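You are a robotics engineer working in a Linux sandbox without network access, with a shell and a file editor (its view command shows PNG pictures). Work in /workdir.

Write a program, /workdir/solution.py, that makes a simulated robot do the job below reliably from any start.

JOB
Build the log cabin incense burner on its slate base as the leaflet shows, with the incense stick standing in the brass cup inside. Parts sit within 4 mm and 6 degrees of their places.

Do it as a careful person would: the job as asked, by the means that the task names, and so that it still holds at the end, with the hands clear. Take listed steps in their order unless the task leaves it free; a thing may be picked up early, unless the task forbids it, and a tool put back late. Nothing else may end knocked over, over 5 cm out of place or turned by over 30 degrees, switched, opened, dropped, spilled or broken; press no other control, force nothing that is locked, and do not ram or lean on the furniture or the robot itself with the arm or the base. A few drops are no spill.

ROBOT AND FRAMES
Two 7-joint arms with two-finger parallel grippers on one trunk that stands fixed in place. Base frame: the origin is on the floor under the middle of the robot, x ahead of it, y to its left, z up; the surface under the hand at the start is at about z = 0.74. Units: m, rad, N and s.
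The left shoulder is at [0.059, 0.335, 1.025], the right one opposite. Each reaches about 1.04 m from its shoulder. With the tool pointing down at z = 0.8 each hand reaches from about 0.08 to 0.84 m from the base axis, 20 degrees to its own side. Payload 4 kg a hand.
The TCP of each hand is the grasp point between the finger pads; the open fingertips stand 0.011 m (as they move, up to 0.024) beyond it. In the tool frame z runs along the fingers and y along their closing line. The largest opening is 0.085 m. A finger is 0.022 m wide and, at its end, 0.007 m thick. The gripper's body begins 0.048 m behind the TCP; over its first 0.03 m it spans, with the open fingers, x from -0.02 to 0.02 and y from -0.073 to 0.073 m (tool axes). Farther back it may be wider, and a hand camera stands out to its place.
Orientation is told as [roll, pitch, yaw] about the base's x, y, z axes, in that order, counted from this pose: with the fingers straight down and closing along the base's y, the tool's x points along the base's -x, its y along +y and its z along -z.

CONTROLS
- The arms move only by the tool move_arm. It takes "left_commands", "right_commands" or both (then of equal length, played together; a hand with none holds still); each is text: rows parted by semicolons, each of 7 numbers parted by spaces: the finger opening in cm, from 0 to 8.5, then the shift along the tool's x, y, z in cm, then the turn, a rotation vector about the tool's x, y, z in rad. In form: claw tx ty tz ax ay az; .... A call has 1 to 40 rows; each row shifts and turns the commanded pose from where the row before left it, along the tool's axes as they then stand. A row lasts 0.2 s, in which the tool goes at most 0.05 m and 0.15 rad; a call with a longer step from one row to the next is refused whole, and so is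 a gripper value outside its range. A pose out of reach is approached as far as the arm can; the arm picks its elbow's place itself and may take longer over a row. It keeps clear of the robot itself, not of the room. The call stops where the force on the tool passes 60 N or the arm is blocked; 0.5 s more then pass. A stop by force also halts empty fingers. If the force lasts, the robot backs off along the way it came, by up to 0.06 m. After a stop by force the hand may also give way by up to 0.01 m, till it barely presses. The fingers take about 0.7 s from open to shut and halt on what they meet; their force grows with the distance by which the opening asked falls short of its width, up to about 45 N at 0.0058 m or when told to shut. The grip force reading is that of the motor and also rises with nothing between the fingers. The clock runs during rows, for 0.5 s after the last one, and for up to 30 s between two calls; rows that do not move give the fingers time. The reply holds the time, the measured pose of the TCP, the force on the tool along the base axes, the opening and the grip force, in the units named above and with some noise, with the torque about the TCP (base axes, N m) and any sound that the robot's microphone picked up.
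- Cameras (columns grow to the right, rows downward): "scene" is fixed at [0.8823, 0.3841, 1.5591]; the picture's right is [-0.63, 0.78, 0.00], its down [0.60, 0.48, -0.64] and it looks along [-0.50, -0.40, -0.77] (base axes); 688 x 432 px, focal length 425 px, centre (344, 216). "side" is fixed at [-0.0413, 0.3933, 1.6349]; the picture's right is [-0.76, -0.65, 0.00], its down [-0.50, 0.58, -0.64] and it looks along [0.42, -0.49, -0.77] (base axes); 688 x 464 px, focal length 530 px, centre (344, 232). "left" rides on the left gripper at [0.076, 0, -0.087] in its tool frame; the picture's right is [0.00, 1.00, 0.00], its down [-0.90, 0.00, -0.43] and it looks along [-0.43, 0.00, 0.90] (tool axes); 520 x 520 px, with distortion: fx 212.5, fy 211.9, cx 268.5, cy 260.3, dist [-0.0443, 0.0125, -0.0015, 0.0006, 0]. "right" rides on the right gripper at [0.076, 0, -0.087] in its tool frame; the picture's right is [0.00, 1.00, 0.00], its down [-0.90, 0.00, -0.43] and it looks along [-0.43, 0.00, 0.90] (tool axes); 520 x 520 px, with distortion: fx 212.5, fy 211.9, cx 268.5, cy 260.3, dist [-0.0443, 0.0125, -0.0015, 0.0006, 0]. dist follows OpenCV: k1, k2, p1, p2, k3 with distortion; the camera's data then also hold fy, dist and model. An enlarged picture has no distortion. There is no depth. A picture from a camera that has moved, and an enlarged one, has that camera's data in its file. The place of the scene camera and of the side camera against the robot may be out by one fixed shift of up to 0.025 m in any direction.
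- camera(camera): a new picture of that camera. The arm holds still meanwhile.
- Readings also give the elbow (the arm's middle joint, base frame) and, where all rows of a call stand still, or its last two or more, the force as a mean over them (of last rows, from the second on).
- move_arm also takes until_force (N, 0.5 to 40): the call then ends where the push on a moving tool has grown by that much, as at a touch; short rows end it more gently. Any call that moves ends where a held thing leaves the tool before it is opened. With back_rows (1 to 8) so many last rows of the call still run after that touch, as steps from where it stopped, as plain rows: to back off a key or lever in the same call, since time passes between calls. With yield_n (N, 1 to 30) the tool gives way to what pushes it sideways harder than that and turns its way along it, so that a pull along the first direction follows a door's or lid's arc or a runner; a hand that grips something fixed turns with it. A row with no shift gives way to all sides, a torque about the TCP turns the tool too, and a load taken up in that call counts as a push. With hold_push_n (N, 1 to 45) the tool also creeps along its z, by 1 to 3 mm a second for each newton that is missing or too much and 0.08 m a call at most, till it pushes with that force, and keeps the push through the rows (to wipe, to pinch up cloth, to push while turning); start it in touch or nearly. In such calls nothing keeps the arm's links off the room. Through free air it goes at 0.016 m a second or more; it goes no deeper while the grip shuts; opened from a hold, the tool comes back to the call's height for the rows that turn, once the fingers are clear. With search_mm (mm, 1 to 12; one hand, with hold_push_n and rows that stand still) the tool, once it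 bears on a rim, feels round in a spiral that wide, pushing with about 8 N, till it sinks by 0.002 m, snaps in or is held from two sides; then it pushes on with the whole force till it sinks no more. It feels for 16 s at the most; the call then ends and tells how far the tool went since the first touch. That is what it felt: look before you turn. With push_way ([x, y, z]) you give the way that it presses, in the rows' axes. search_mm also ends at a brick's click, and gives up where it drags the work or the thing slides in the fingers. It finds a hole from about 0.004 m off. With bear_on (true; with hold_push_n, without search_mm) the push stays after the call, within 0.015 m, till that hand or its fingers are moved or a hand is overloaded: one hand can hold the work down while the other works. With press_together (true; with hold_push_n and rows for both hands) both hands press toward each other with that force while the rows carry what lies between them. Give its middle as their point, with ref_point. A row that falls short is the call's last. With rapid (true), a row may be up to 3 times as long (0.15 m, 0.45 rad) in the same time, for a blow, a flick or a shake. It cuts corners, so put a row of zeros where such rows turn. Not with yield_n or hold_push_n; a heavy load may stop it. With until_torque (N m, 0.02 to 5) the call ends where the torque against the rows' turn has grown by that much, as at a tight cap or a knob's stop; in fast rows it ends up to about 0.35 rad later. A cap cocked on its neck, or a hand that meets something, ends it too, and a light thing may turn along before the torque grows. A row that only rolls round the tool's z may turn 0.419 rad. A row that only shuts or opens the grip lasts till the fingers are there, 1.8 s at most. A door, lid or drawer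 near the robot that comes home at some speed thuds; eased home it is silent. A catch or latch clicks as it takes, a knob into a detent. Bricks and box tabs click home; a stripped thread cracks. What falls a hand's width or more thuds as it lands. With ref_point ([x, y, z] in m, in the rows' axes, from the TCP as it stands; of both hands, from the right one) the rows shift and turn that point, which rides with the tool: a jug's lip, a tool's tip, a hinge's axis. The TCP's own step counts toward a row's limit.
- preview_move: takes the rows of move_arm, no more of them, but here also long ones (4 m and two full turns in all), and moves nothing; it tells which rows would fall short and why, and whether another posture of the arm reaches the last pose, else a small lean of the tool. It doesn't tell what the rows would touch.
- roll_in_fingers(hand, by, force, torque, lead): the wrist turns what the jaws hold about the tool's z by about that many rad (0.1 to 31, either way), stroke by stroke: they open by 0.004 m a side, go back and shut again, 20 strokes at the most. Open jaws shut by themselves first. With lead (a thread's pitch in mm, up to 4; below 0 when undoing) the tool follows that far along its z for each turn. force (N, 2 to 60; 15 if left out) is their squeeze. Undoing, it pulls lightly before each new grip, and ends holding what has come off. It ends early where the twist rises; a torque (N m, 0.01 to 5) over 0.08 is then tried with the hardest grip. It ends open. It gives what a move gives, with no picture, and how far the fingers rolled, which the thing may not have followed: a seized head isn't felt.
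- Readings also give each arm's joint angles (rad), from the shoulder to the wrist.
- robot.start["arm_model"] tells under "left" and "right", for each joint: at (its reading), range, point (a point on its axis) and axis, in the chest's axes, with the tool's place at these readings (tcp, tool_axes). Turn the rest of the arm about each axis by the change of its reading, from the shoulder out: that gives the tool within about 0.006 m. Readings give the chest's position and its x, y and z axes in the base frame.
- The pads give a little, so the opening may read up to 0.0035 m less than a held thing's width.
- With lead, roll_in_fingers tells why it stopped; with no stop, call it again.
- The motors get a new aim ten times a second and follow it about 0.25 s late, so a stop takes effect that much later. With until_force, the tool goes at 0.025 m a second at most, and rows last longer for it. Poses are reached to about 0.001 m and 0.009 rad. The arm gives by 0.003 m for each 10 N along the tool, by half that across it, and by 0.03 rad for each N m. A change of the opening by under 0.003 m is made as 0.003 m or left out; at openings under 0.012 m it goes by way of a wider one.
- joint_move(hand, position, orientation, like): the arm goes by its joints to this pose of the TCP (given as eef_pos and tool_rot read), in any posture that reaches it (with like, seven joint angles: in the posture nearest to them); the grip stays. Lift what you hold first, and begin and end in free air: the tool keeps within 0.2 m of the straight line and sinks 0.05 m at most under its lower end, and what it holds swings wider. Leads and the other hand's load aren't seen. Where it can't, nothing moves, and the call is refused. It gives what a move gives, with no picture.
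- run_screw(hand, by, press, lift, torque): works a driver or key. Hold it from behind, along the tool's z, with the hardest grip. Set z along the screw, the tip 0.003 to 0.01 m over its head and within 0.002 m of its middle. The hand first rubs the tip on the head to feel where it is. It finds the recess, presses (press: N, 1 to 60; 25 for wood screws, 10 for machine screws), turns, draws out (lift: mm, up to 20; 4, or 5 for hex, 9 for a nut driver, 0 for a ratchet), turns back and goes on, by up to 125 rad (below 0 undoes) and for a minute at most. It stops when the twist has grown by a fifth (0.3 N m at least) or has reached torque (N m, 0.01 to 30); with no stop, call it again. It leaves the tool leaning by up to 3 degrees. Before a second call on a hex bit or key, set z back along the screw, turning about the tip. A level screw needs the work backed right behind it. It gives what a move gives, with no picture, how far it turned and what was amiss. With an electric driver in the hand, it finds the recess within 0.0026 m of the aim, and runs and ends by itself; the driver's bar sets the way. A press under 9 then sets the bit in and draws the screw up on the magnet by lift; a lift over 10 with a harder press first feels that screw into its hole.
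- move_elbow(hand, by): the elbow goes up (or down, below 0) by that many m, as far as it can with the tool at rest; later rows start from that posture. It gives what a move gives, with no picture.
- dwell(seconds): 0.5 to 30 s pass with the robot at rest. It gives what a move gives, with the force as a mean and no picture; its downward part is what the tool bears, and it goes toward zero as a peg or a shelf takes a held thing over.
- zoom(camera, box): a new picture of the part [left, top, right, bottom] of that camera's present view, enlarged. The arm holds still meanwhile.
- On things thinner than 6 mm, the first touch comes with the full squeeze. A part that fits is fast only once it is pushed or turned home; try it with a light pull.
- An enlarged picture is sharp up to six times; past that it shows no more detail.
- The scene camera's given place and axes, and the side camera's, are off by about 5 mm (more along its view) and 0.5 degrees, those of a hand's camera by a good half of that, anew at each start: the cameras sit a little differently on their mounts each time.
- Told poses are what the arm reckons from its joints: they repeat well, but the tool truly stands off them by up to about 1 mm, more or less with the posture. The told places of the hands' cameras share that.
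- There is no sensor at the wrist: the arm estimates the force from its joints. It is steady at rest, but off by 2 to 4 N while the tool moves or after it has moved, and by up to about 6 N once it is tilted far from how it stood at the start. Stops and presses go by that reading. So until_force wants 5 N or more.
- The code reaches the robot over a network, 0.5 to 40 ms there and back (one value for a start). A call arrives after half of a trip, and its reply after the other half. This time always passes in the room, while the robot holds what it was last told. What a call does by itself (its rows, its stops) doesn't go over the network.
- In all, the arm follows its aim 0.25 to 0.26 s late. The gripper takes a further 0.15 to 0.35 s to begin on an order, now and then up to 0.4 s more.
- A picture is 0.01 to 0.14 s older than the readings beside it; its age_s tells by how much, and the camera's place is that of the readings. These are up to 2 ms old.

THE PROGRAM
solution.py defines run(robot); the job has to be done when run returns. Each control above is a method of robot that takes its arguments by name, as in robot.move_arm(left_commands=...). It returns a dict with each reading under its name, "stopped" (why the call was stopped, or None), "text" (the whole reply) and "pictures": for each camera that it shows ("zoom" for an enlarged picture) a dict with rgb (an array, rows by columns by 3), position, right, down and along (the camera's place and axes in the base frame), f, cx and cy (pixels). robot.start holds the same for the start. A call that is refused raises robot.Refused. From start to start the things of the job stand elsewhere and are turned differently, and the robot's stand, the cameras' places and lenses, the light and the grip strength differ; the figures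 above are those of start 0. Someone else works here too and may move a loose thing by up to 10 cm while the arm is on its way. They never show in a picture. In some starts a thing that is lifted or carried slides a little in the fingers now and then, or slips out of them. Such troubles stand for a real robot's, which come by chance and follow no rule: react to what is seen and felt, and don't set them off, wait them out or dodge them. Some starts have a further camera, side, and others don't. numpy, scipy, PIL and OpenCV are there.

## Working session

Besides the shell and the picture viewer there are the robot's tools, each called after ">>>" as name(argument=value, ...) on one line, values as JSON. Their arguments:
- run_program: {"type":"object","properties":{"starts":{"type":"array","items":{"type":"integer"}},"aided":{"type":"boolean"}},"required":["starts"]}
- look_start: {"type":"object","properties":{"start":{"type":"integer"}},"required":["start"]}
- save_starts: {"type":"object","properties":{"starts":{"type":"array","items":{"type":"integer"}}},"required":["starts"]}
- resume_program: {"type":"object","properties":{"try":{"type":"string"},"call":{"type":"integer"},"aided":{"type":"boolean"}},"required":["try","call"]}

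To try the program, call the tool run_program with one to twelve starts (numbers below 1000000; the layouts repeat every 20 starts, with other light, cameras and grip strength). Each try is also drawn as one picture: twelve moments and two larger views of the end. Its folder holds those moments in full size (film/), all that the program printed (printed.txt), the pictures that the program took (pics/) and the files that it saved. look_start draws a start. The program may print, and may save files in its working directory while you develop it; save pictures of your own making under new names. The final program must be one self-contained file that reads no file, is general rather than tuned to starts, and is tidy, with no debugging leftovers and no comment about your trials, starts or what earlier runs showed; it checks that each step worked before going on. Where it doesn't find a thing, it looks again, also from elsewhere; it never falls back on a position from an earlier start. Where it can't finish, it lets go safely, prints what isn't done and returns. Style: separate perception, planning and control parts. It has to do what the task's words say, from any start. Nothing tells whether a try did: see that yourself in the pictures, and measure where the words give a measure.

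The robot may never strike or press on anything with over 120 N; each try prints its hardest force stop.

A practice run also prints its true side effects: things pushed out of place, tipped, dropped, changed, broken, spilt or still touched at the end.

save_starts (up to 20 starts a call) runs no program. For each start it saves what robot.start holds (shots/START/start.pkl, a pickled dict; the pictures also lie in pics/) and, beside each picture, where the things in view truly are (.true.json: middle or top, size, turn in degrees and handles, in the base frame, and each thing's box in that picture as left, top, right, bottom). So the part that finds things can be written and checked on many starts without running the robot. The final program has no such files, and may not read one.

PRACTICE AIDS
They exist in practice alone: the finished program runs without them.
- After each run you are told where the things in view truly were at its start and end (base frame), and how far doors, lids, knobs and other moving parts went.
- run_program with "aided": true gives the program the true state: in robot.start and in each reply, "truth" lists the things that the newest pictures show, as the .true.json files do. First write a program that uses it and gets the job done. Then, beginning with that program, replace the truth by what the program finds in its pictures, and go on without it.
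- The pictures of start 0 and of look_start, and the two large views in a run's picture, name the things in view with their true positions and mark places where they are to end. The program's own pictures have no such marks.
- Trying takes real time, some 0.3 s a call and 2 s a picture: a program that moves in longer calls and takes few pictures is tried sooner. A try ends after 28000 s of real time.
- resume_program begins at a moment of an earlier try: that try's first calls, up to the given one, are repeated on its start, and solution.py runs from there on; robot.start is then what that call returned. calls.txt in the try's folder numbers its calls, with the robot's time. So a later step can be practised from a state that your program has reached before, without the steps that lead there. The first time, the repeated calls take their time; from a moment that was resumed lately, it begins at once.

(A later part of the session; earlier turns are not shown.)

```bash
cd /workdir && cat src/30_pictures.py src/40_fit.py src/52_strays.py
```

```text
# ---------------------------------------------------------------------------
# Perception: pictures and colours
# ---------------------------------------------------------------------------

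# Colours as log ratios to the table's own. For each material: its range of lightness, then
# red minus green (dark end, light end, spread) and blue minus green (the same).
COLOURS = np.array([
    [-0.80, 0.35, 0.035, -0.015, 0.014, -0.045, 0.02, 0.017],
    [-1.70, -0.30, 0.51, 0.28, 0.055, -0.43, -0.11, 0.105],
    [-1.20, -0.20, -0.10, -0.08, 0.022, 0.16, 0.15, 0.026],
    [-1.70, -0.35, -0.54, -0.40, 0.070, -0.33, -0.07, 0.065],
    [-1.80, -0.35, 1.13, 0.62, 0.125, -0.20, 0.10, 0.075],
    [-1.90, -0.35, 0.10, 0.00, 0.035, -0.52, -0.36, 0.080],
    [-1.05, 0.40, 0.08, -0.025, 0.022, -0.045, 0.105, 0.026],
    [-2.20, 0.20, 0.53, 0.05, 0.090, -1.80, -0.62, 0.230],
    [-3.50, -1.25, 0.08, 0.00, 0.040, -0.02, 0.05, 0.050]], np.float32)
DARK_LEVEL = 6.0
WORK_AREA = np.array([[0.1, -0.8], [1.1, 0.8]])


def likelihoods(rgb, white):
    """How likely each material (first axis) is to show these colours."""
    level = (rgb / white).max(-1, keepdims=True)
    clipped = (rgb > 244) & (rgb.min(-1, keepdims=True) < 250)
    rgb = np.where(clipped, np.maximum(rgb, white * level), rgb)
    logs = np.log((rgb + DARK_LEVEL) / (white + DARK_LEVEL)).astype(np.float32)
    light, red, blue = logs.mean(-1), logs[..., 0] - logs[..., 1], logs[..., 2] - logs[..., 1]
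    grain = (1.2 / (rgb.mean(-1) + DARK_LEVEL)).astype(np.float32) ** 2
    grain += (0.05 * np.minimum(light + 0.6, 0)) ** 2
    odds = []
    for dark, bright, red0, red1, red_spread, blue0, blue1, blue_spread in COLOURS:
        inside = np.clip(light, dark, bright)
        share = (inside - dark) / (bright - dark)
        red_var, blue_var = red_spread ** 2 + grain, blue_spread ** 2 + grain
        misfit = ((red - red0 - share * (red1 - red0)) ** 2 / red_var
                  + (blue - blue0 - share * (blue1 - blue0)) ** 2 / blue_var
                  + ((light - inside) / np.where(light > bright, 0.15, 0.3)) ** 2)
        odds.append((1 + misfit / 8) ** -5 / np.sqrt(red_var * blue_var) / (bright - dark))
    return np.array(odds)


def camera_pose(data):
    u, _, vt = np.linalg.svd(np.c_[data["right"], data["down"], data["along"]])
    return pose(data["position"], u @ vt)


class Eye:
    """What is known of one hand's camera: its mount, the mount's error, and the table's colour and outline."""

    def __init__(self, data, tool):
        self.lens = data
        self.mount = inverse(tool) @ camera_pose(data)
        self.error = np.zeros(6)
        self.white = np.full(3, 200.0)
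        self.table = WORK_AREA

    def correction(self):
        return nudged(np.eye(4), self.error)


class Picture:
    """An undistorted picture from a hand's camera."""

    def __init__(self, data, eye, gap):
        self.rgb = np.asarray(data["rgb"], np.float32)
        self.eye = eye
        self.told = camera_pose(data)
        self.f = data["f"]
        self.centre = np.array([data["cx"], data["cy"]])
        self.tool = self.told @ inverse(eye.mount)
        self.hand = (hand_solid(round(gap / MM) - 2, False), self.tool)

    @property
    def camera(self):
        return self.told @ self.eye.correction()

    def project(self, points):
        local = apply(inverse(self.camera), points)
        return local[..., :2] / np.maximum(local[..., 2:], 1e-3) * self.f + self.centre

    def rays(self, pixels):
        flat = (pixels - self.centre) / self.f
        return unit(np.c_[flat, np.ones(len(flat))]) @ self.camera[:3, :3].T

    def expect(self, bodies, pixels):
        """What should show at these pixels, as `cast_all` tells it; beyond the table's edge it is the floor."""
        origin, rays = self.camera[:3, 3], self.rays(pixels)
        depth, normal, material, which = cast_all(bodies, origin, rays)
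        ground = origin[:2] + rays[:, :2] * (TABLE_TOP - origin[2]) / np.minimum(rays[:, 2:], -1e-3)
        low, high = self.eye.table
        material[(which < 0) & ((ground < low + 0.004) | (ground > high - 0.004)).any(1)] = FLOOR
        return depth, normal, material, which

    @property
    def grid(self):
        """The middles of the picture's blocks of 3 by 3 pixels."""
        height, width = self.rgb.shape[:2]
        return np.stack(np.meshgrid(np.arange(0, width, 3), np.arange(0, height, 3)), -1).reshape(-1, 2) + 1.5

    def spread(self, values):
        """An image of the picture's size from a value for each point of the grid."""
        height, width = self.rgb.shape[:2]
        small = values.reshape(-1, (width + 2) // 3).astype(np.float32)
        return cv2.resize(small, None, fx=3, fy=3, interpolation=cv2.INTER_NEAREST)[:height, :width]

    def holds(self, pixels, margin=3):
        return ((pixels > margin) & (pixels < np.array(self.rgb.shape[1::-1]) - margin)).all(-1)

    def sample(self, pixels, image=None):
        """Values of the picture (or of an image of its size) at a 2-d array of pixel places."""
        at = (pixels - 0.5).astype(np.float32)
        image = self.rgb if image is None else image
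        return cv2.remap(image, at, None, cv2.INTER_LINEAR, borderMode=cv2.BORDER_REPLICATE)

    def clear_of_hand(self):
        """An image that is 1 where the hand's own fingers do not hide the view."""
        mask = np.ones(self.rgb.shape[:2], np.float32)
        for piece in self.hand[0].pieces[2:]:
            corners = self.project(apply(self.tool, piece.points)).clip(-9000, 9000)
            cv2.fillConvexPoly(mask, cv2.convexHull(corners.astype(np.int32)), 0)
        body = self.project(apply(self.tool, [(0.024, 0, -0.047)]))[0, 1]
        mask[max(int(body), 0):] = 0
        return mask

    def materials(self, rgb):
        odds = likelihoods(rgb, self.eye.white)
        return odds / (odds.sum(0) + 0.05)


def table_colour(picture):
    """The table's colour from a picture of its middle, even where a channel is clipped."""
    middle = itertools.product(np.linspace(0.42, 0.7, 50), np.linspace(-0.3, 0.3, 100), [TABLE_TOP])
    pixels = picture.project(np.array(list(middle)))[None]
    colours = picture.sample(pixels)[picture.holds(pixels) & (picture.sample(pixels, picture.clear_of_hand) > 0.5)]
    light = colours.mean(1)
    lit = colours[light > 0.8 * np.percentile(light, 80)]
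    weakest = np.median(lit, 0).argmin()
    whole = lit[lit.max(1) < 250]
    if len(whole) < 0.02 * len(lit):
        return np.median(lit, 0)
    tint = np.median(whole / whole[:, weakest, None], 0)
    return tint * np.median(lit[:, weakest])


# ---------------------------------------------------------------------------
# Perception: fitting a shape's edges to pictures
# ---------------------------------------------------------------------------

ON_TABLE = np.array([0.03, 0.03, 0.0003, 0.001, 0.001, 0.3])
MOUNT_DOUBT = np.array([0.003, 0.003, 0.005, 0.005, 0.005, 0.005])
Fit = collections.namedtuple("Fit", "pose score seen doubt")


def outline(picture, bodies, others, most):
    """Points on the edges of (solid, pose) pairs that the picture should show.

    Gives their places, pixels and normals in the picture, the materials on the two sides and how
    clear an edge to expect (1 where the material changes).
    """
    origin = picture.camera[:3, 3]
    starts, ends, owners = [], [], []
    for k, (solid, T) in enumerate(bodies):
        towards = apply(inverse(T), origin) - solid.edges.mean(1)
        front = np.einsum("efi,ei->ef", solid.edge_faces, towards) > 0
        sharp = (solid.edge_faces[:, 0] * solid.edge_faces[:, 1]).sum(1) < 0.75
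        edges = apply(T, solid.edges[(front[:, 0] != front[:, 1]) | (front.all(1) & sharp)])
        starts.append(edges[:, 0])
        ends.append(edges[:, 1])
        owners.append(np.full(len(edges), k))
    starts, ends, owners = np.vstack(starts), np.vstack(ends), np.concatenate(owners)
    lengths = np.linalg.norm(np.cross(ends - starts, unit(starts - origin)), axis=1)
    run = np.r_[0, np.cumsum(lengths)]
    pixel = distance(picture.camera, bodies[0][1]) / picture.f
    spacing = max(4 * pixel, run[-1] / (8 * most))
    along = np.arange(spacing / 2, run[-1], spacing)
    edge = np.searchsorted(run, along) - 1
    way = ends[edge] - starts[edge]
    points = starts[edge] + way * ((along - run[edge]) / lengths[edge])[:, None]
    keep = np.flatnonzero(picture.holds(picture.project(points), 6))
    keep = keep[::len(keep) // (3 * most) + 1]
    points, way, owners = points[keep], way[keep], owners[edge[keep]]
    for k, (solid, T) in enumerate(bodies):
        mine = np.flatnonzero(owners == k)
        owners[mine[solid.clearance(apply(inverse(T), points[mine])) < -0.3 * MM]] = -1
    points, way = points[owners >= 0], way[owners >= 0]
    pixels = picture.project(points)
    normals = unit(picture.project(points + MM * unit(way)) - pixels)[:, ::-1] * [-1, 1]

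    scene = [*bodies, *others, picture.hand]
    offset = max(1.5, 0.5 * MM / pixel)
    sides = picture.expect(scene, np.vstack([pixels - offset * normals, pixels + offset * normals]))
    depth, face, material, which = (a.reshape(2, len(points), *a.shape[1:]) for a in sides)
    reach = np.linalg.norm(points - origin, axis=1)
    nearest = which[depth.argmin(0), np.arange(len(points))]
    shown = ((depth.max(0) > reach - 2 * MM) & (np.abs(depth.min(0) - reach) < 10 * MM)
             & (nearest < len(bodies)) & (which != len(scene) - 1).all(0))
    step = np.minimum(depth.max(0), 9) - np.minimum(depth.min(0), 9) > 12 * MM
    crease = (face[0] * face[1]).sum(1) < 0.75
    floor = (material == FLOOR).any(0)
    clarity = np.select([floor, material[0] != material[1], step, crease], [0.4, 1.0, 0.4, 0.2], 0.0) * shown
    keep = clarity > 0
    return points[keep], pixels[keep], normals[keep], material[:, keep], clarity[keep]


def edges_across(picture, pixels, normals, materials, reach):
    """The four likeliest edges within reach (in pixels) of each point: offsets and weights."""
    count, half = len(pixels), 20
    stride = np.maximum(1.0, reach / (half - 4))
    steps = np.arange(-half, half + 1)
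    across = (stride[:, None] * steps)[:, :, None, None] * normals[:, None, None]
    beside = np.linspace(-2.4, 2.4, 4)[:, None] * (normals[:, ::-1] * [-1, 1])[:, None, None]
    grid = pixels[:, None, None] + across + beside
    profile = picture.sample(grid.reshape(count, -1, 2)).reshape(count, len(steps), -1, 3).mean(2)
    slope = np.linalg.norm(ndimage.gaussian_filter1d(profile, 0.9, axis=1, order=1), axis=2)
    contrast = slope / (ndimage.uniform_filter1d(profile.mean(2), 5, axis=1) + 20)

    rows = np.arange(count)
    odds = likelihoods(profile, picture.eye.white)
    odds = np.concatenate([np.sqrt(odds / (odds.max(0) + 0.02)), np.full_like(odds[:1], 0.7)])
    window = np.array([1, 1, 1, 0, 0, 0, 0, 0, 0]) / 3
    before = ndimage.correlate1d(odds[materials[0], rows], window, axis=1, mode="nearest")
    after = ndimage.correlate1d(odds[materials[1], rows], window[::-1], axis=1, mode="nearest")
    suits = (0.03 + before) * (0.03 + after)
    weight = suits * contrast ** 2 / (contrast ** 2 + 0.06 ** 2) * np.sqrt(slope / (slope.max(1, keepdims=True) + 1e-6))
    weight *= (slope >= np.roll(slope, 1, 1)) & (slope > np.roll(slope, -1, 1)) & (np.abs(steps) < half - 2)

    best = np.clip(np.argsort(-weight, axis=1)[:, :4], 1, 2 * half - 1)
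    left, peak, right = (slope[rows[:, None], best + k] for k in (-1, 0, 1))
    fine = np.clip(0.5 * (left - right) / np.minimum(left - 2 * peak + right, -1e-3), -0.5, 0.5)
    return (steps[best] + fine) * stride[:, None], weight[rows[:, None], best]


def edge_evidence(picture, bodies, others, reach, most):
    """Edge points with the direction in which the picture fixes each, and candidate offsets in m."""
    points, pixels, normals, materials, clarity = outline(picture, bodies, others, most)
    if len(points) < 4:
        return None
    camera = picture.camera
    local = apply(inverse(camera), points)
    gradient = np.c_[normals, -(normals * local[:, :2]).sum(1) / local[:, 2]]
    pixel = local[:, 2] / picture.f / np.linalg.norm(gradient, axis=1)
    offsets, weights = edges_across(picture, pixels, normals, materials, reach / pixel)
    share = np.full(len(points), min(1.0, 60 / clarity.sum()))
    return dict(points=points, ways=unit(gradient) @ camera[:3, :3].T, offsets=offsets * pixel[:, None],
                weights=weights, pixel=pixel, clarity=clarity, share=share,
                camera=np.c_[-unit(gradient), -np.cross(local, unit(gradient))])


def fit_shape(pictures, shape, guess, others=(), frame=None, doubt=ON_TABLE, reaches=(10, 4, 1.5), eye=None):
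    """Moves a rigid shape, given as (solid, local pose) pairs, till its edges lie on the pictures'.

    The guess is trusted as far as `doubt` says, along and about the axes of `frame`. With `eye`, that
    camera's mount is corrected as well. `seen` counts the points on clear edges that the pictures
    should show, and the score is the share of them that were found.
    """
    frame = pose(guess[:3, 3]) if frame is None else frame
    trust = 1 / np.r_[doubt, MOUNT_DOUBT if eye else np.full(6, 1e-7)] ** 2
    state = np.r_[np.zeros(6), eye.error if eye else np.zeros(6)]
    T = guess
    for reach in np.array(reaches) * MM:
        bodies = [(solid, T @ local) for solid, local in shape]
        found = [edge_evidence(p, bodies, others, reach, 250 if reach > 5 * MM else 450) for p in pictures]
        found = [e for e in found if e]
        if not found:
            return Fit(guess, 0.0, 0.0, np.full(6, np.inf))
        e = {key: np.concatenate([f[key] for f in found]) for key in found[0]}
        ways = e["ways"] @ frame[:3, :3]
        arms = apply(inverse(frame), e["points"]) - state[:3]
        J = np.c_[ways, np.cross(arms, ways), e["camera"]]
        change = np.zeros(12)
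        for blur in reach * np.array([0.5, 0.4, 0.3, 0.22, 0.16, 0.12]):
            sigma = np.sqrt(blur ** 2 + (0.2 * MM) ** 2 + (0.4 * e["pixel"]) ** 2)
            misses = e["offsets"] - (J @ change)[:, None]
            belief = e["weights"] * np.exp(-0.5 * (misses / sigma[:, None]) ** 2)
            belief /= belief.sum(1, keepdims=True) + 0.06
            weight = e["clarity"] * e["share"] / sigma ** 2
            information = (J.T * (weight * belief.sum(1))) @ J + np.diag(trust)
            pull = J.T @ (weight * (belief * misses).sum(1)) - trust * (state + change)
            change += np.linalg.solve(information, pull)
        state += change
        T = frame @ nudged(np.eye(4), state[:6]) @ inverse(frame) @ guess
        if eye:
            eye.error = state[6:].copy()
    close = np.abs(e["offsets"] - (J @ change)[:, None]) < (0.6 * MM + e["pixel"])[:, None]
    met = np.minimum((e["weights"] * close).max(1) / 0.25, 1)
    counts = e["clarity"] ** 3
    spread = np.sqrt(np.diag(np.linalg.inv(information))[:6])
    return Fit(T, float(met @ counts / (counts.sum() + 3)), float(counts.sum()), spread)


# ---------------------------------------------------------------------------
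# Perception: parts that have fallen and may lie anyhow
# ---------------------------------------------------------------------------

ANYHOW = np.array([0.02, 0.02, 0.01, 0.25, 0.25, 0.3])
SEAT_PLAY = np.array([0.0008, 0.0008, 0.0004, 0.003, 0.003, 0.02])
STRAY_HEIGHT = 0.18


def surprise(picture, kind, known):
    """Two images: how much each pixel speaks for one more thing of this kind, and how far the known things are."""
    depth, _, material, _ = picture.expect(solids(known), picture.grid)
    expected = cv2.dilate(picture.spread(np.isin(material, [*kind.solid.materials, FLOOR])), np.ones((4, 4)))
    odds = picture.materials(cv2.GaussianBlur(picture.rgb, (0, 0), 0.7))
    shows = odds[np.unique(kind.solid.materials)].sum(0)
    return shows * (1 - expected) - 1.5 * (odds.sum(0) - shows), picture.spread(np.minimum(depth, 9))


class Clues:
    """How well each spot over a part of the table agrees with one more thing of a kind being there."""

    def __init__(self, pictures, kind, known, area):
        self.kind = kind
        self.corner = np.r_[area[0], TABLE_TOP]
        axes = [np.arange(*ends, CELL) for ends in zip(self.corner, np.r_[area[1], TABLE_TOP + STRAY_HEIGHT])]
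        grid = np.stack(np.meshgrid(*axes, indexing="ij"), -1).reshape(len(axes[0]), -1, 3)
        total, views = np.full(grid.shape[:2], -0.3), np.full(grid.shape[:2], 0.6)
        for picture in pictures:
            worth, depth = surprise(picture, kind, known)
            pixels = picture.project(grid)
            in_front = np.linalg.norm(grid - picture.camera[:3, 3], axis=2) < picture.sample(pixels, depth) + CELL
            seen = picture.holds(pixels) * in_front * picture.sample(pixels, picture.clear_of_hand)
            total += seen * picture.sample(pixels, worth)
            views += seen
        self.worth = (total / views).reshape([len(axis) for axis in axes])
        self.random = np.random.default_rng(0)
        points = self.random.uniform(kind.solid.low, kind.solid.high, (6000, 3))
        self.probes = points[kind.solid.clearance(points) < -0.5 * MM][:90] - kind.solid.middle

    def scores(self, middles, rotations):
        cells = (middles[:, None] + self.probes @ rotations.transpose(0, 2, 1) - self.corner) / CELL
        return ndimage.map_coordinates(self.worth, cells.transpose(2, 0, 1), order=1, cval=-1.5).mean(1)

    def guesses(self, rest, tilt, most):
        """The likeliest poses that are tilted from this rest by about `tilt` at most."""
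        hot = np.argwhere(self.worth > max(0.15, 0.35 * self.worth.max())) * CELL + self.corner
        if not len(hot):
            return []
        random, count = self.random, 4000
        rotations = (turn(random.uniform(-tilt, tilt, (count, 3)) * [1, 1, 0])
                     @ turn(random.uniform(-np.pi, np.pi, (count, 1)) * UP) @ rest[:3, :3])
        middles = random.choice(hot, count) - np.einsum("nij,nj->ni", rotations, random.choice(self.probes, count))
        best = np.argsort(-self.scores(middles, rotations))[:70]
        middles, rotations = middles[best], rotations[best]
        scores = self.scores(middles, rotations)
        for size in np.geomspace(0.008, 0.0012, 120):
            steps = random.normal(0, size, (len(best), 6)) * (random.random((len(best), 6)) < 0.5)
            turns = steps[:, 3:] / self.kind.solid.radius * [tilt > 0, tilt > 0, 1]
            moved, turned = middles + steps[:, :3], turn(turns) @ rotations
            new = self.scores(moved, turned)
            better = new > scores
            middles[better], rotations[better], scores[better] = moved[better], turned[better], new[better]
        chosen = []
        for k in np.argsort(-scores):
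            if len(chosen) == most or scores[k] < max(0.5 * scores.max(), 0.0):
                break
            T = pose(middles[k], rotations[k]) @ pose(-self.kind.solid.middle)
            if all(self.kind.mismatch(T, other) > 0.006 for other in chosen):
                chosen.append(T)
        return chosen


def resting(kind, T):
    """The poses near this one in which the part rests on the table, each with its rest's number."""
    middle = apply(T, kind.solid.middle)
    for number, rest in enumerate(kind.rests):
        R = max(((T @ S @ inverse(rest))[:3, :3] for S in kind.symmetries), key=lambda R: R[2, 2])
        level = pose(TABLE_TOP * UP, turn(np.arctan2(R[1, 0] - R[0, 1], R[0, 0] + R[1, 1]) * UP)) @ rest
        off = middle - apply(level, kind.solid.middle)
        if R[2, 2] > 0.55 and abs(off[2]) < 0.015:
            yield number, shifted(level, off * [1, 1, 0])


def propped(find, known):
    """Whether a part in this pose stays above the table and touches something."""
    points = apply(find.pose, find.kind.skin)
    gaps = [other.kind.solid.clearance(apply(inverse(other.pose), points)).min() for other in known
            if distance(find.pose, other.pose) < 2 * (find.kind.solid.radius + other.kind.solid.radius)]
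    return points[:, 2].min() > TABLE_TOP - 0.004 and min(gaps, default=1) < 0.005


def refit(pictures, kind, T, known, doubt=ANYHOW, reaches=(9, 4, 2)):
    frame = pose(apply(T, kind.solid.middle))
    return fit_shape(best_views(pictures, kind, T, 4), kind.shape, T, solids(known), frame, doubt, reaches)


def explain(pictures, kind, T, known, places):
    """The likeliest find near this pose: seated in one of the places, resting on the table or, if that
    fits clearly better, propped up anyhow. Its score is zero if none of these can be."""
    free = refit(pictures, kind, T, known, reaches=(6, 3, 1.5))
    askew = Find(kind, free.pose, free.score - 0.05 - 0.6 / np.sqrt(free.seen + 1), None)
    finds = [askew] if propped(askew, known) else []
    for number, level in resting(kind, T):
        fit = refit(pictures, kind, level, known, ON_TABLE, (8, 3, 1.5))
        finds.append(Find(kind, fit.pose, fit.score, number))
    finds = [find for find in finds if not any(clash(find, other) for other in known)]
    finds += [Find(kind, place, refit(pictures, kind, place, known, SEAT_PLAY, (2.5, 1.2)).score, None)
              for place in places if kind.mismatch(place, T) < 0.015]
    finds = [find for find in finds if ends_agree(pictures, find, known)]
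    return max(finds, key=lambda find: find.score, default=Find(kind, T, 0.0))


def search_stray(pictures, kind, known, places, area):
    """The best find of one more part of this kind, however it lies."""
    clues = Clues(pictures, kind, known, area)
    fits = [refit(pictures, kind, T, known) for rest in kind.rests for tilt in (0.0, 0.9)
            for T in clues.guesses(rest, tilt, 5)]
    finds = [explain(pictures, kind, fit.pose, known, places) for fit in sorted(fits, key=lambda fit: -fit.score)[:6]]
    return max(finds, key=lambda find: find.score, default=Find(kind, np.eye(4), 0.0))
```

```bash
cd /workdir && cat src/62_scene.py src/64_grips.py src/66_plan.py src/68_paths.py src/70_control.py; cat x_trace.py
```

```text
# ---------------------------------------------------------------------------
# Planning: the leaflet's steps and the state of the table
# ---------------------------------------------------------------------------

SEATED = 0.0035


class Slot:
    """A part's place on the base, and the offset from which it is let down (mm, degrees)."""

    def __init__(self, kind, x, y, z, turned=0, entry=(0, 0, 20)):
        self.kind = kind
        self.place = pose(np.array([x, y, z]) * MM) @ about("z", turned)
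        self.entry = np.array(entry) * MM


def course(number):
    height = SLATE_TOP + number * COURSE
    if number % 2:
        return [Slot(SHORT_LOG, x, 0, height, 90) for x in both(SHORT_WALL)]
    return [Slot(LONG_LOG, 0, y, height) for y in both(LONG_WALL)]


STEPS = [[Slot(STICK, 0, 0, 18.5, entry=(0, 0, 15))],
         course(1), course(2), course(3), course(4),
         [Slot(DOORWAY, 0, -80.7, SLATE_TOP, entry=(0, -3, 12))],
         [Slot(GABLE, x, 0, SLATE_TOP + 4 * COURSE, 90) for x in both(SHORT_WALL)],
         [Slot(ROOF, 0, 0, 76.0, entry=(0, 0, 22))],
         [Slot(CHIMNEY, 0, 0, 76.0 + 78)]]
SLOTS = [slot for step in STEPS for slot in step]


class Scene:
    """What is believed to stand where."""

    def __init__(self):
        self.table = WORK_AREA
        self.base = None
        self.built = []
        self.loose = []

    def cabin(self):
        """The base and what is built on it, as one rigid shape."""
        return BASE.shape + [(slot.kind.solid, slot.place) for slot in self.built]

    def finds(self, without=()):
        cabin = [] if self.base is None else [Find(BASE, self.base)]
        cabin += [Find(slot.kind, self.base @ slot.place) for slot in self.built]
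        return cabin + [find for find in self.loose if not any(find is other for other in without)]

    def cloud(self, without=()):
        return np.vstack([np.empty((0, 3))] + [apply(find.pose, find.kind.skin) for find in self.finds(without)])

    def add(self, find):
        """Notes a find: as built if it sits in a slot, else as loose."""
        for slot in SLOTS:
            if slot.kind is find.kind and find.kind.mismatch(self.base @ slot.place, find.pose) < SEATED:
                return self.built.append(slot) if slot not in self.built else None
        return self.loose.append(find)

    def remove(self, find):
        self.loose = [other for other in self.loose if other is not find]

    def missing(self):
        """The kinds of which a part is not accounted for."""
        kinds = [thing.kind for thing in self.built + self.loose]
        return [kind for kind in PARTS if kinds.count(kind) < kind.count]

    def open_slots(self):
        """The empty slots of the first step that is not done."""
        steps = ([slot for slot in step if slot not in self.built] for step in STEPS)
        return next((step for step in steps if step), [])

    def places(self, kind):
        """Where parts of this kind are still to go."""
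        return [self.base @ slot.place for slot in SLOTS if slot.kind is kind and slot not in self.built]

    def exposed(self):
        """The built parts that nothing holds down or hides."""
        def covered(slot):
            roofed = any(other.kind is ROOF for other in self.built) and slot.kind in (STICK, GABLE, *LOGS)
            return roofed or slot.kind in LOGS and any(
                other.kind is GABLE or other.kind in LOGS and other.place[2, 3] > slot.place[2, 3] for other in self.built)
        return [slot for slot in self.built if not covered(slot)]

    def in_the_way(self):
        """The loose parts that lie on the base or lean on the cabin, the highest first."""
        def over_base(find):
            flat = apply(inverse(self.base) @ find.pose, find.kind.skin)[:, :2]
            return ((flat > BASE.solid.low[:2]) & (flat < BASE.solid.high[:2])).all(1).any()
        strays = [find for find in self.loose if find.rest is None and over_base(find)]
        return sorted(strays, key=lambda find: -apply(find.pose, find.kind.solid.middle)[2])


# ---------------------------------------------------------------------------
# Planning: ways to hold a part, and the room that the hand needs
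# ---------------------------------------------------------------------------

# For an upright part: where the pads take it (mm), their turn from closing along y, the width
# there, and how far below that point the fingers may reach.
GRIP_SPOTS = {STICK: ((0, 0, 22), 0, 14, 9), SHORT_LOG: ((0, 0, 0), 0, 26, 8.5), LONG_LOG: ((0, 0, 0), 0, 26, 8.5),
              DOORWAY: ((0, 4, 46), 90, 37.8, 12), GABLE: ((0, 0, 40), 0, 26, 13), ROOF: ((0, 0, 68), 0, 32, 10),
              CHIMNEY: ((0, 0, 20), 0, 32, 12)}
LEANS = (0, 12, -12, 24, -24, 36)
SIDE_LEANS = (0, 5, -5, 10, -10, 16, -16)

# For a part that lies anyhow: where it can be pinched (mm), along which of its axes, and the width there.
PINCHES = {STICK: [((0, 0, 21), "y", 14), ((0, 0, 15), "z", 30)],
           SHORT_LOG: [((x, 0, 0), axis, 26) for x in (0, 22, 68) for axis in "yz"],
           LONG_LOG: [((x, 0, 0), axis, 26) for x in (0, 22, 42, 88) for axis in "yz"],
           DOORWAY: [((0, 10.8, 40), "x", 37.8), ((0, 0, 8), "x", 44), ((0, 10.8, 40), "y", 8.1), ((0, 0, 8), "y", 30)],
           GABLE: [((0, 0, 40), "y", 26), ((0, 0, 14), "y", 26), ((48, 0, 20), "y", 26), ((0, 0, 31.5), "z", 63)],
           ROOF: [((0, 0, 68), "y", 32), ((0, 0, 84), "x", 14)],
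           CHIMNEY: [((0, 0, 17), "y", 32), ((0, 0, 17), "z", 34)]}
# Where on the pad the pinch falls (mm from its middle line and from its tip), and what that costs.
PAD_SPOTS = ((0, 8.5, 0.0), (0, 4.5, 0.8), (7.5, 3.2, 1.5), (-7.5, 3.2, 1.5))
RELEASE_ROOM = 0.008

Load = collections.namedtuple("Load", "kind held width")
Grip = collections.namedtuple("Grip", "load take slack cost")


def clear_of_part(kind, tool, width):
    return hand_solid(round(width + 8)).clearance(apply(inverse(tool), kind.skin)).min() > 1.5 * MM


@functools.cache
def upright_grips(kind):
    """Grips from the part's top. `take` is the tool's pose in the part's frame before the fingers shut;
    where the tool leans sideways, they need more slack and the part aligns itself as they shut."""
    spot, heading, width, depth = GRIP_SPOTS[kind]
    side_leans = np.radians(SIDE_LEANS if kind in (GABLE, *LOGS) else (0,))
    grips = []
    for flip, lean in itertools.product((0, 180) if kind.folds == 1 else (0,), np.radians(LEANS)):
        pads = pose(np.array(spot) * MM, tool_rotation(np.radians(heading + flip)) @ turn((0, lean, 0)))
        behind = pose((0, 0, (depth - 11 * abs(np.sin(lean))) / np.cos(lean) * MM - fingertip(width * MM)))
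        if clear_of_part(kind, pads @ behind, width):
            load = Load(kind, inverse(pads @ behind), width * MM)
            for S, side in itertools.product(kind.symmetries, side_leans):
                cost = (lean / (0.3 if lean > 0 else 0.16)) ** 2 + (side / 0.08) ** 2
                take = S @ pads @ pose(rotation=turn((side, 0, 0))) @ behind
                grips.append(Grip(load, take, (0.05 if kind is GABLE else 0.01) * abs(side), cost))
    return grips


@functools.cache
def any_grips(kind):
    """Grips from all round the part."""
    grips = []
    closing = {"x": about("z", 90), "y": np.eye(4), "z": about("x", 90)}
    for (spot, axis, width), flip, degrees, (aside, beyond, cost) in itertools.product(
            PINCHES[kind], (0, 180), range(0, 360, 10), PAD_SPOTS):
        pads = pose(np.array(spot) * MM) @ closing[axis] @ about("y", degrees) @ about("z", flip)
        tool = pads @ pose((aside * MM, 0, beyond * MM - fingertip(width * MM)))
        if clear_of_part(kind, tool, width):
            load = Load(kind, inverse(tool), width * MM)
            lever = abs(spot[0]) / 50
            grips += [Grip(load, S @ tool, 0.0, cost + lever) for S in kind.symmetries]
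    return grips


def room(solid, T, cloud, enough=0.03):
    """How far a solid at this pose stays from the points, up to what is enough."""
    points = apply(inverse(T), cloud)
    near = ((points > solid.low - enough) & (points < solid.high + enough)).all(1)
    return float(solid.clearance(points[near]).min(initial=enough))


def lowest(solid, T):
    """How high over the table the solid's lowest point is."""
    return (T[..., 2, :3] @ solid.points.T).min(-1) + T[..., 2, 3] - TABLE_TOP


def backed(T, rise):
    """The tool drawn back from a grip by this height, with the fingers staying in their planes."""
    way = UP - T[:3, 1] * T[2, 1]
    return shifted(T, rise * way / max(way[2], 0.5))


def crowding(T, opening, cloud):
    """What it costs that the hand comes near to things at this pose and on its way there."""
    hand = hand_solid(round(opening / MM))
    gap = 0.007 if lowest(hand, T) > 2 * MM else 0.0
    for rise in (0, 0.02, 0.045):
        if gap > 0.8 * MM:
            gap = min(gap, room(hand, backed(T, rise), cloud, 0.007))
    return 6 * (1 - gap / 0.007) ** 2 if gap > 0.8 * MM else np.inf


# ---------------------------------------------------------------------------
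# Planning: where to take a part and where to put it
# ---------------------------------------------------------------------------

STEEP_ENOUGH = -0.6
Pick = collections.namedtuple("Pick", "arm part grip opening cost")
Seat = collections.namedtuple("Seat", "slot place cost")


def pose_costs(arm, poses):
    """How awkward a stack of tool poses is for the arm; those where it came to grief before cost more."""
    raised = poses.copy()
    raised[:, 2, 3] += 0.025
    across = np.maximum(-arm.sign * poses[:, 1, 3] - 0.1, 0)
    cost = np.maximum(arm.reach.strain(poses), arm.reach.strain(raised)) + (across / 0.2) ** 2
    cost += 0.15 * np.abs(arm.reach.posture(poses)[2] - arm.twist)
    for T in arm.setbacks:
        cost += 2 * (np.abs(poses - T) < [0.15, 0.15, 0.15, 0.02]).all((1, 2))
    return np.where(poses[:, 2, 2] < STEEP_ENOUGH, cost, np.inf)


def cheapest(costs, surcharge):
    """The index and total of the option that costs least with its surcharge, which is slow to reckon."""
    best, least = None, np.inf
    for k in np.argsort(costs):
        if costs[k] >= least:
            break
        total = costs[k] + surcharge(k, least - costs[k])
        if total < least:
            best, least = k, total
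    return best, least


def plan_pick(scene, arms, parts, grips, onward):
    """The easiest way to take one of the parts, or None. `onward(arm, load)` prices what follows."""
    takes = np.array([grip.take for grip in grips])
    options = list(itertools.product(arms, parts, grips))
    costs = []
    for arm, part in itertools.product(arms, parts):
        poses = part.pose @ takes
        leaning = 0 if part.rest == 0 else (1 + poses[:, 2, 2]) * 4
        costs.append(pose_costs(arm, poses) + [grip.cost for grip in grips] + leaning + 0.6 * arm.parked)
    clouds = {id(part): scene.cloud([part]) for part in parts}
    further, openings = {}, {}

    def surcharge(k, budget):
        arm, part, grip = options[k]
        key = arm, id(grip.load)
        if key not in further:
            further[key] = onward(arm, grip.load)
        if further[key] >= budget:
            return np.inf
        choices = [(grip.load.width + grip.slack + spare, penalty) for spare, penalty in ((0.014, 0.0), (0.008, 0.4))]
        cost, openings[k] = min((penalty + crowding(part.pose @ grip.take, opening, clouds[id(part)]), opening)
                                for opening, penalty in choices)
        return further[key] + cost

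    best, cost = cheapest(np.concatenate(costs), surcharge)
    return None if best is None else Pick(*options[best], openings[best], cost)


def plan_seat(scene, arm, load, slots, cloud):
    """The easiest way to put the load into one of the slots; its cost is infinite if there is none."""
    options = [(slot, slot.place @ S) for slot in slots for S in load.kind.symmetries]
    poses = scene.base @ np.array([place for _, place in options]) @ inverse(load.held)
    best, cost = cheapest(pose_costs(arm, poses), lambda k, _: crowding(poses[k], load.width + RELEASE_ROOM, cloud))
    return Seat(*options[best or 0], cost)


def lies(load, rests):
    """The poses (with their rest's number) in which the load can be set down, the hand staying off the table."""
    options = [(number, load.kind.rests[number] @ S) for number in rests for S in load.kind.symmetries]
    poses = pose(TABLE_TOP * UP) @ np.array([lie for _, lie in options]) @ inverse(load.held)
    hand = hand_solid(round((load.width + RELEASE_ROOM) / MM))
    good = (poses[:, 2, 2] < STEEP_ENOUGH) & (lowest(hand, poses) > 2 * MM)
    return [(*options[k], 4 * (1 + poses[k, 2, 2])) for k in sorted(np.flatnonzero(good), key=lambda k: poses[k, 2, 2])]


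def plan_landing(scene, arm, load):
    """A find that tells where on the free table to set the load down, upright if that can be; or None."""
    kind, cloud = load.kind, scene.cloud()
    inner = scene.table + [[0.05], [-0.05]]
    spots = itertools.product(np.arange(inner[0, 0], 0.72, 0.03), np.arange(-0.45, 0.46, 0.03), range(0, 360, 30))
    spots = np.array([pose((x, y, TABLE_TOP)) @ about("z", heading) for x, y, heading in spots])
    for number, lie, _ in lies(load, [0])[:1] + lies(load, range(1, len(kind.rests)))[:2]:
        places = spots @ lie
        poses = places @ inverse(load.held)
        corners = places[:, :2, :3] @ kind.hull.points.T + places[:, :2, 3:]
        on_table = (corners.min(2) > inner[0]).all(1) & (corners.max(2) < inner[1]).all(1)
        costs = (pose_costs(arm, poses) + 4 * np.linalg.norm(poses[:, :2, 3] - arm.tool[:2, 3], axis=1)
                 + 6 * np.linalg.norm(poses[:, :2, 3] - [0.45, 0], axis=1))
        if number and kind not in LOGS:
            costs += 2 * np.abs(poses[:, :2, 1] @ arm.tool[:2, 1])

        def surcharge(k, budget):
            gap = room(kind.hull, places[k], cloud, 0.05)
            cost = 60 * (0.05 - gap) if gap > 0.02 else np.inf
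            return cost + crowding(poses[k], load.width + 2 * RELEASE_ROOM, cloud) if cost < budget else np.inf

        best, _ = cheapest(np.where(on_table, costs, np.inf), surcharge)
        if best is not None:
            return Find(kind, places[best], 1.0, number)
    return None


ROLL_OPENING = 0.036
QUARTER_ROLL = 0.0215


def plan_roll(scene, arms, log):
    """An arm, and its tool's poses before and after, to roll a log a quarter turn under the fingertips; or None."""
    middle, cloud = apply(log.pose, log.kind.solid.middle), scene.cloud([log])
    across = np.cross(UP, log.pose[:3, 0])
    height = 0.013 - 0.002 + fingertip(ROLL_OPENING)
    options, costs = [], []
    for arm, way, facing in itertools.product(arms, (across, -across), (across, -across)):
        start = pose(middle + height * UP - 0.004 * way, tool_rotation(np.arctan2(facing[1], facing[0])))
        end, rolled = shifted(start, 0.035 * way), shifted(log.pose, QUARTER_ROLL * way)
        ends = apply(rolled, log.kind.hull.points)[:, :2] + 0.025 * way[:2]
        gap = room(log.kind.hull, shifted(rolled, 0.003 * way), cloud)
        if gap > 0.002 and ((ends > scene.table[0]) & (ends < scene.table[1])).all():
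            options.append((arm, start, end))
            costs.append(pose_costs(arm, np.array([start, end])).max() + 0.6 * arm.parked + 200 * (0.03 - gap)
                         + max(crowding(T, ROLL_OPENING, cloud) for T in (start, end)))
    return options[np.argmin(costs)] if np.isfinite(costs).any() else None


# ---------------------------------------------------------------------------
# Planning: paths
# ---------------------------------------------------------------------------

CARRY_HEIGHT = 0.112


def view_pose(arm, spot, height, twist, lean=0.0):
    """A tool pose that puts the camera at this height over a spot, as near as the arm can."""
    bearing = np.arctan2(*(np.asarray(spot)[:2] - arm.reach.shoulder[:2])[::-1])
    R = tool_rotation(bearing - twist, lean * np.array([np.sin(bearing), -np.cos(bearing), 0]))
    camera = np.r_[spot[0], spot[1], TABLE_TOP + height]
    return arm.reach.pulled_in(pose(camera - R @ arm.eye.mount[:3, 3], R))


def lifted(reach, T, height, bodies):
    """The pose raised till hand and load are this high over the table, and kept within reach."""
    low = min(lowest(solid, T @ local) for solid, local in bodies)
    return reach.pulled_in(shifted(T, max(height - low, 0) * UP))


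def route(arm, goal, cloud):
    """A path up from where the tool is, over all that stands on the table, to a pose above the goal; or None."""
    bodies = [(hand_solid(round(max(arm.opening, arm.gap) / MM)), np.eye(4))]
    if arm.load:
        bodies.append((arm.load.kind.solid, arm.load.held))
    sweep = arm.reach.sweep(arm.tool, arm.twist, goal)
    best, widest = None, 0.0
    for height in CARRY_HEIGHT + np.array([0, 0.025, 0.05, 0.08, 0.12, 0.17]):
        path = [lifted(arm.reach, T, height, bodies) for T in sweep]
        gap = min(room(solid, T @ local, cloud) for T in path for solid, local in bodies)
        if gap > widest + 0.003:
            best, widest = path, gap
        if gap > 0.018:
            break
    if best and best[0][2, 3] - arm.tool[2, 3] > 0.035:
        best.insert(0, arm.reach.pulled_in(shifted(arm.tool, 0.03 * UP)))
    return best


# ---------------------------------------------------------------------------
# Control: the arms with their grippers and cameras
# ---------------------------------------------------------------------------

WIDE_OPEN = 0.085
MOST_ROWS = 40
ROW_SHIFT, ROW_TURN = 0.049, 0.147


class Trouble(Exception):
    """A step did not go as planned; things round `spot` may not be as believed."""

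    def __init__(self, what, spot):
        super().__init__(what)
        self.spot = np.array(spot[:2])


class Stuck(Exception):
    """The job cannot be finished."""


class Arm:
    def __init__(self, robot, side):
        self.robot, self.side = robot, side
        self.sign = 1 if side == "left" else -1
        self.reach = Reach(robot.start, side)
        self.opening = WIDE_OPEN
        self.load = None
        self.parked = True
        self.setbacks = []
        self.read(robot.start)
        self.eye = Eye(robot.start["pictures"][side], self.tool)

    def read(self, reply):
        def reading(name):
            return reply[f"{self.side}_{name}"]
        self.tool = pose(reading("eef_pos"), Rotation.from_euler("xyz", reading("tool_rot")).as_matrix() @ FINGERS_DOWN)
        self.gap, self.squeeze = reading("finger_gap"), reading("grasp_force")
        self.force = np.array(reading("ft_force"))
        self.twist = self.reach.twist_sign * reading("joint angles")[6]
        self.stopped = reply["stopped"]

    def rows(self, path, pace=1.0):
        rows, last = [], self.tool
        for T in path:
            count = int(max(distance(last, T) / ROW_SHIFT, angle(last, T) / ROW_TURN) / pace) + 1
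            poses = [between(last, T, k / count) for k in range(count + 1)]
            for a, b in itertools.pairwise(poses):
                step = inverse(a) @ b
                rows.append(np.r_[100 * step[:3, 3], turn_vector(step[:3, :3])])
            last = T
        return rows

    def text(self, rows):
        return ";".join(" ".join(f"{v:.4f}" for v in (100 * self.opening, *row)) for row in rows)

    def send(self, rows, **options):
        try:
            self.read(self.robot.move_arm(**{f"{self.side}_commands": self.text(rows)}, **options))
        except self.robot.Refused as refusal:
            raise Trouble(f"a move was refused: {refusal}", self.tool[:3, 3]) from refusal
        if self.load and self.gap < self.load.width - 0.0042:
            kind, self.load = self.load.kind, None
            raise Trouble(f"the {kind.name} slipped out of the fingers", self.tool[:3, 3])

    def move(self, path, pace=1.0, settle=0, **options):
        """Follows the poses; tells whether the tool got to the last one."""
        for first in range(0, len(path), MOST_ROWS):
            leg = path[first:first + MOST_ROWS]
            rows = self.rows(leg, pace) + [np.zeros(6)] * settle
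            for row in range(0, len(rows), MOST_ROWS):
                self.send(rows[row:row + MOST_ROWS], **options)
                if self.stopped:
                    return False
            if distance(self.tool, leg[-1]) > 0.012 or angle(self.tool, leg[-1]) > 0.06:
                return False
        return True

    def go(self, path, **options):
        """Follows the poses, or raises Trouble."""
        if not self.move(path, **options):
            self.setbacks.append(path[-1])
            raise Trouble(f"the {self.side} hand did not get to where it was sent", self.tool[:3, 3])

    def set_fingers(self, opening):
        self.opening = opening
        self.send([np.zeros(6)])

    def grasp(self, load):
        self.set_fingers(load.width - 0.006)
        if abs(self.gap - load.width) > 0.004:
            self.set_fingers(min(max(self.gap, load.width) + RELEASE_ROOM, WIDE_OPEN))
            raise Trouble(f"the fingers did not take the {load.kind.name}", self.tool[:3, 3])
        self.load = load

    def release(self):
        load, self.load = self.load, None
        self.set_fingers(load.width + RELEASE_ROOM)

    def back_off(self, settle=0):
        self.move([self.reach.pulled_in(backed(self.tool, rise)) for rise in (0.015, 0.04, 0.07)], settle=settle)

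    def look(self, points=None, margin=0.0):
        """A picture of the points with this much room round them; without points, the whole view."""
        lens = self.eye.lens
        size = min(lens["rgb"].shape[:2])
        middle, half = np.full(2, size / 2), size / 2
        if points is not None:
            local = apply(inverse(self.tool @ self.eye.mount), points)
            depth = np.maximum(local[:, 2:], 0.02)
            flat = np.vstack([(local[:, :2] + s * margin) / depth for s in (-1, 1)])
            flat *= 1 + lens["dist"][0] * np.minimum((flat ** 2).sum(1, keepdims=True), 1.5)
            pixels = np.clip(flat * lens["f"] + [lens["cx"], lens["cy"]], 0, size)
            half = np.clip(np.ptp(pixels, axis=0).max() / 2, size / 10, size / 2)
            middle = np.clip((pixels.min(0) + pixels.max(0)) / 2, half, size - half)
        corner, side = (middle - half).astype(int).tolist(), int(2 * half)
        reply = self.robot.zoom(camera=self.side, box=[*corner, corner[0] + side, corner[1] + side])
        return Picture(reply["pictures"]["zoom"], self.eye, self.gap)


class Crew:
    """Both arms: one works while the other waits at its side of the table."""

    def __init__(self, robot, scene):
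        self.scene = scene
        self.arms = [Arm(robot, "right"), Arm(robot, "left")]
        self.arms[1].parked = False

    def travel(self, arm, goal, settle=2):
        path = route(arm, goal, self.scene.cloud())
        if path is None:
            arm.setbacks.append(goal)
            raise Trouble(f"the {arm.side} hand has no clear way", goal[:3, 3])
        arm.go(path, settle=settle)

    def park(self, arm):
        self.travel(arm, view_pose(arm, (0.42, 0.63 * arm.sign), 0.4, np.clip(arm.twist, -1.2, 1.2)), settle=0)
        arm.parked = True

    def use(self, arm):
        for other in self.arms:
            if other is not arm and not other.parked:
                self.park(other)
        arm.parked = False
        return arm

    def arm_for(self, spot):
        return self.use(min(self.arms, key=lambda arm: -arm.sign * spot[1] + 0.12 * arm.parked))
import traceback
TRACE = open('trace.txt', 'w')
def say(*a): TRACE.write('%6.1f #%d ' % (LOG.now, len(LOG.log) - 1) + ' '.join(str(x) for x in a) + '\n'); TRACE.flush()
def v(a, k=1000, n=1): return '[' + ' '.join('%.*f' % (n, x * k) for x in np.ravel(a)) + ']'
KN = {id(k.solid): k.name for k in (BASE, LEAFLET, *PARTS)}
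def fs(f): return 'none' if f is None else '%s %.2f %s r%s%s;' % (f.kind.name, f.score, v(apply(f.pose, f.kind.solid.middle), n=0), f.rest, '' if f.rest == 0 else ' up' + v(f.pose[2, :3], 1, 2))
QUIET = 0
def traced(owner, name, before=None, after=None, quiet=False):
    old = owner[name] if isinstance(owner, dict) else getattr(owner, name)
    def new(*a, **k):
        global QUIET
        if before: before(*a, **k)
        QUIET += quiet; t = time.process_time()
        try: r = old(*a, **k)
        finally: QUIET -= quiet
        if after: after(r, time.process_time() - t, *a, **k)
        return r
    if isinstance(owner, dict): owner[name] = new
    else: setattr(owner, name, new)
G = globals()
def _fit(f, dt, pictures, shape, guess, others=(), frame=None, doubt=None, reaches=None, eye=None):
    if QUIET or 'step' in sys._getframe(2).f_locals and f.score < 0.8 or reaches == (2,): return
    F = (pose() if frame is None else frame)[:3, :3]; c = shape[0][0].middle
    say('   fit', sys._getframe(2).f_code.co_name[:12], KN.get(id(shape[0][0])), 's%.2f n%.0f' % (f.score, f.seen), 'd', v(F.T @ (apply(f.pose, c) - apply(guess, c))), v(F.T @ turn_vector(f.pose[:3, :3] @ guess[:3, :3].T), 57.3), *(['eye', v(eye.error)] if eye else []))
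import sys
traced(G, 'fit_shape', after=_fit)
traced(G, 'search', quiet=True, after=lambda r, dt, *a, **k: say('search %.0fs' % dt, *map(fs, r)))
traced(G, 'search_stray', quiet=True, after=lambda r, dt, p, kind, *a: say('stray %.0fs' % dt, kind.name, '->', fs(r)))
traced(G, 'explain', quiet=True, after=lambda r, dt, *a: QUIET or say('   explain', fs(r)))
MOST_SETBACKS = 9
traced(G, 'plan_pick', after=lambda p, dt, sc, arms, parts, grips, on: say('PICK %.0fs' % dt, *((p.arm.side, fs(p.part), 'of %d' % len(grips), 'z', v((p.part.pose @ p.grip.take)[:3, 2], 1, 2), 'open %.0f cost %.1f' % (p.opening * 1000, p.cost)) if p else ['none', len(grips)])))
traced(G, 'plan_landing', after=lambda r, dt, *a: say('LANDING %.0fs' % dt, fs(r)))
traced(G, 'plan_roll', after=lambda r, dt, *a: say('ROLL', r and (r[0].side, v(r[2][:3, 3] - r[1][:3, 3]))))
def truths(spot): return ['%s %s y%s t%s' % (t['name'].split()[0] + t['name'].split()[-1], v(t['centre'], n=0), t.get('yaw'), t.get('tilt')) for t in LOG.truth or [] if np.hypot(*(np.array(t['centre'][:2]) - spot)) < 0.25 and (t.get('tilt') or t['name'] == WATCH)]
WATCH = None
traced(Lookout, 'review', before=lambda s, spot: say('REVIEW', v(spot, n=0)), after=lambda r, dt, s, spot: say('reviewed %.0fs' % dt, 'built', len(s.scene.built), 'missing', [k.name for k in s.scene.missing()], *[fs(f) for f in s.scene.loose if f.rest != 0], 'TRUE', *truths(spot)))
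def _move(ok, dt, self, path, *a, **k):
    if not ok or 'until_force' in k or distance(self.tool, path[-1]) > 0.004:
        say('  move', self.side, ok, (self.stopped or '')[:90], 'left', v(path[-1][:3, 3] - self.tool[:3, 3]), '%.1fdeg' % np.degrees(angle(self.tool, path[-1])), 'F', v(self.force, 1), 'gap %.1f sq %.0f' % (self.gap * 1000, self.squeeze))
traced(Arm, 'move', after=_move)
GRASPED = [0, 0]
def _grasp(r, dt, self, load): GRASPED[:] = LOG.now, GRASPED[1] + 1; say('  grasp #%d gap %.1f sq %.0f' % (GRASPED[1], self.gap * 1000, self.squeeze))
traced(Arm, 'grasp', after=_grasp)
def _trouble(self, what, spot):
    last = LOG.log[-1][2]
    say('TROUBLE', what, v(spot, n=0), '%.1fs after grasp' % (LOG.now - GRASPED[0]), [l[:70] for l in last.get('text', '').split('\n') if 'stop' in l or 'sound' in l or 'hear' in l])
traced(Trouble, '__init__', before=_trouble)
_main = main
def main(robot):
    try: _main(robot)
    except Exception: say(traceback.format_exc()); print(traceback.format_exc()[-400:])
```

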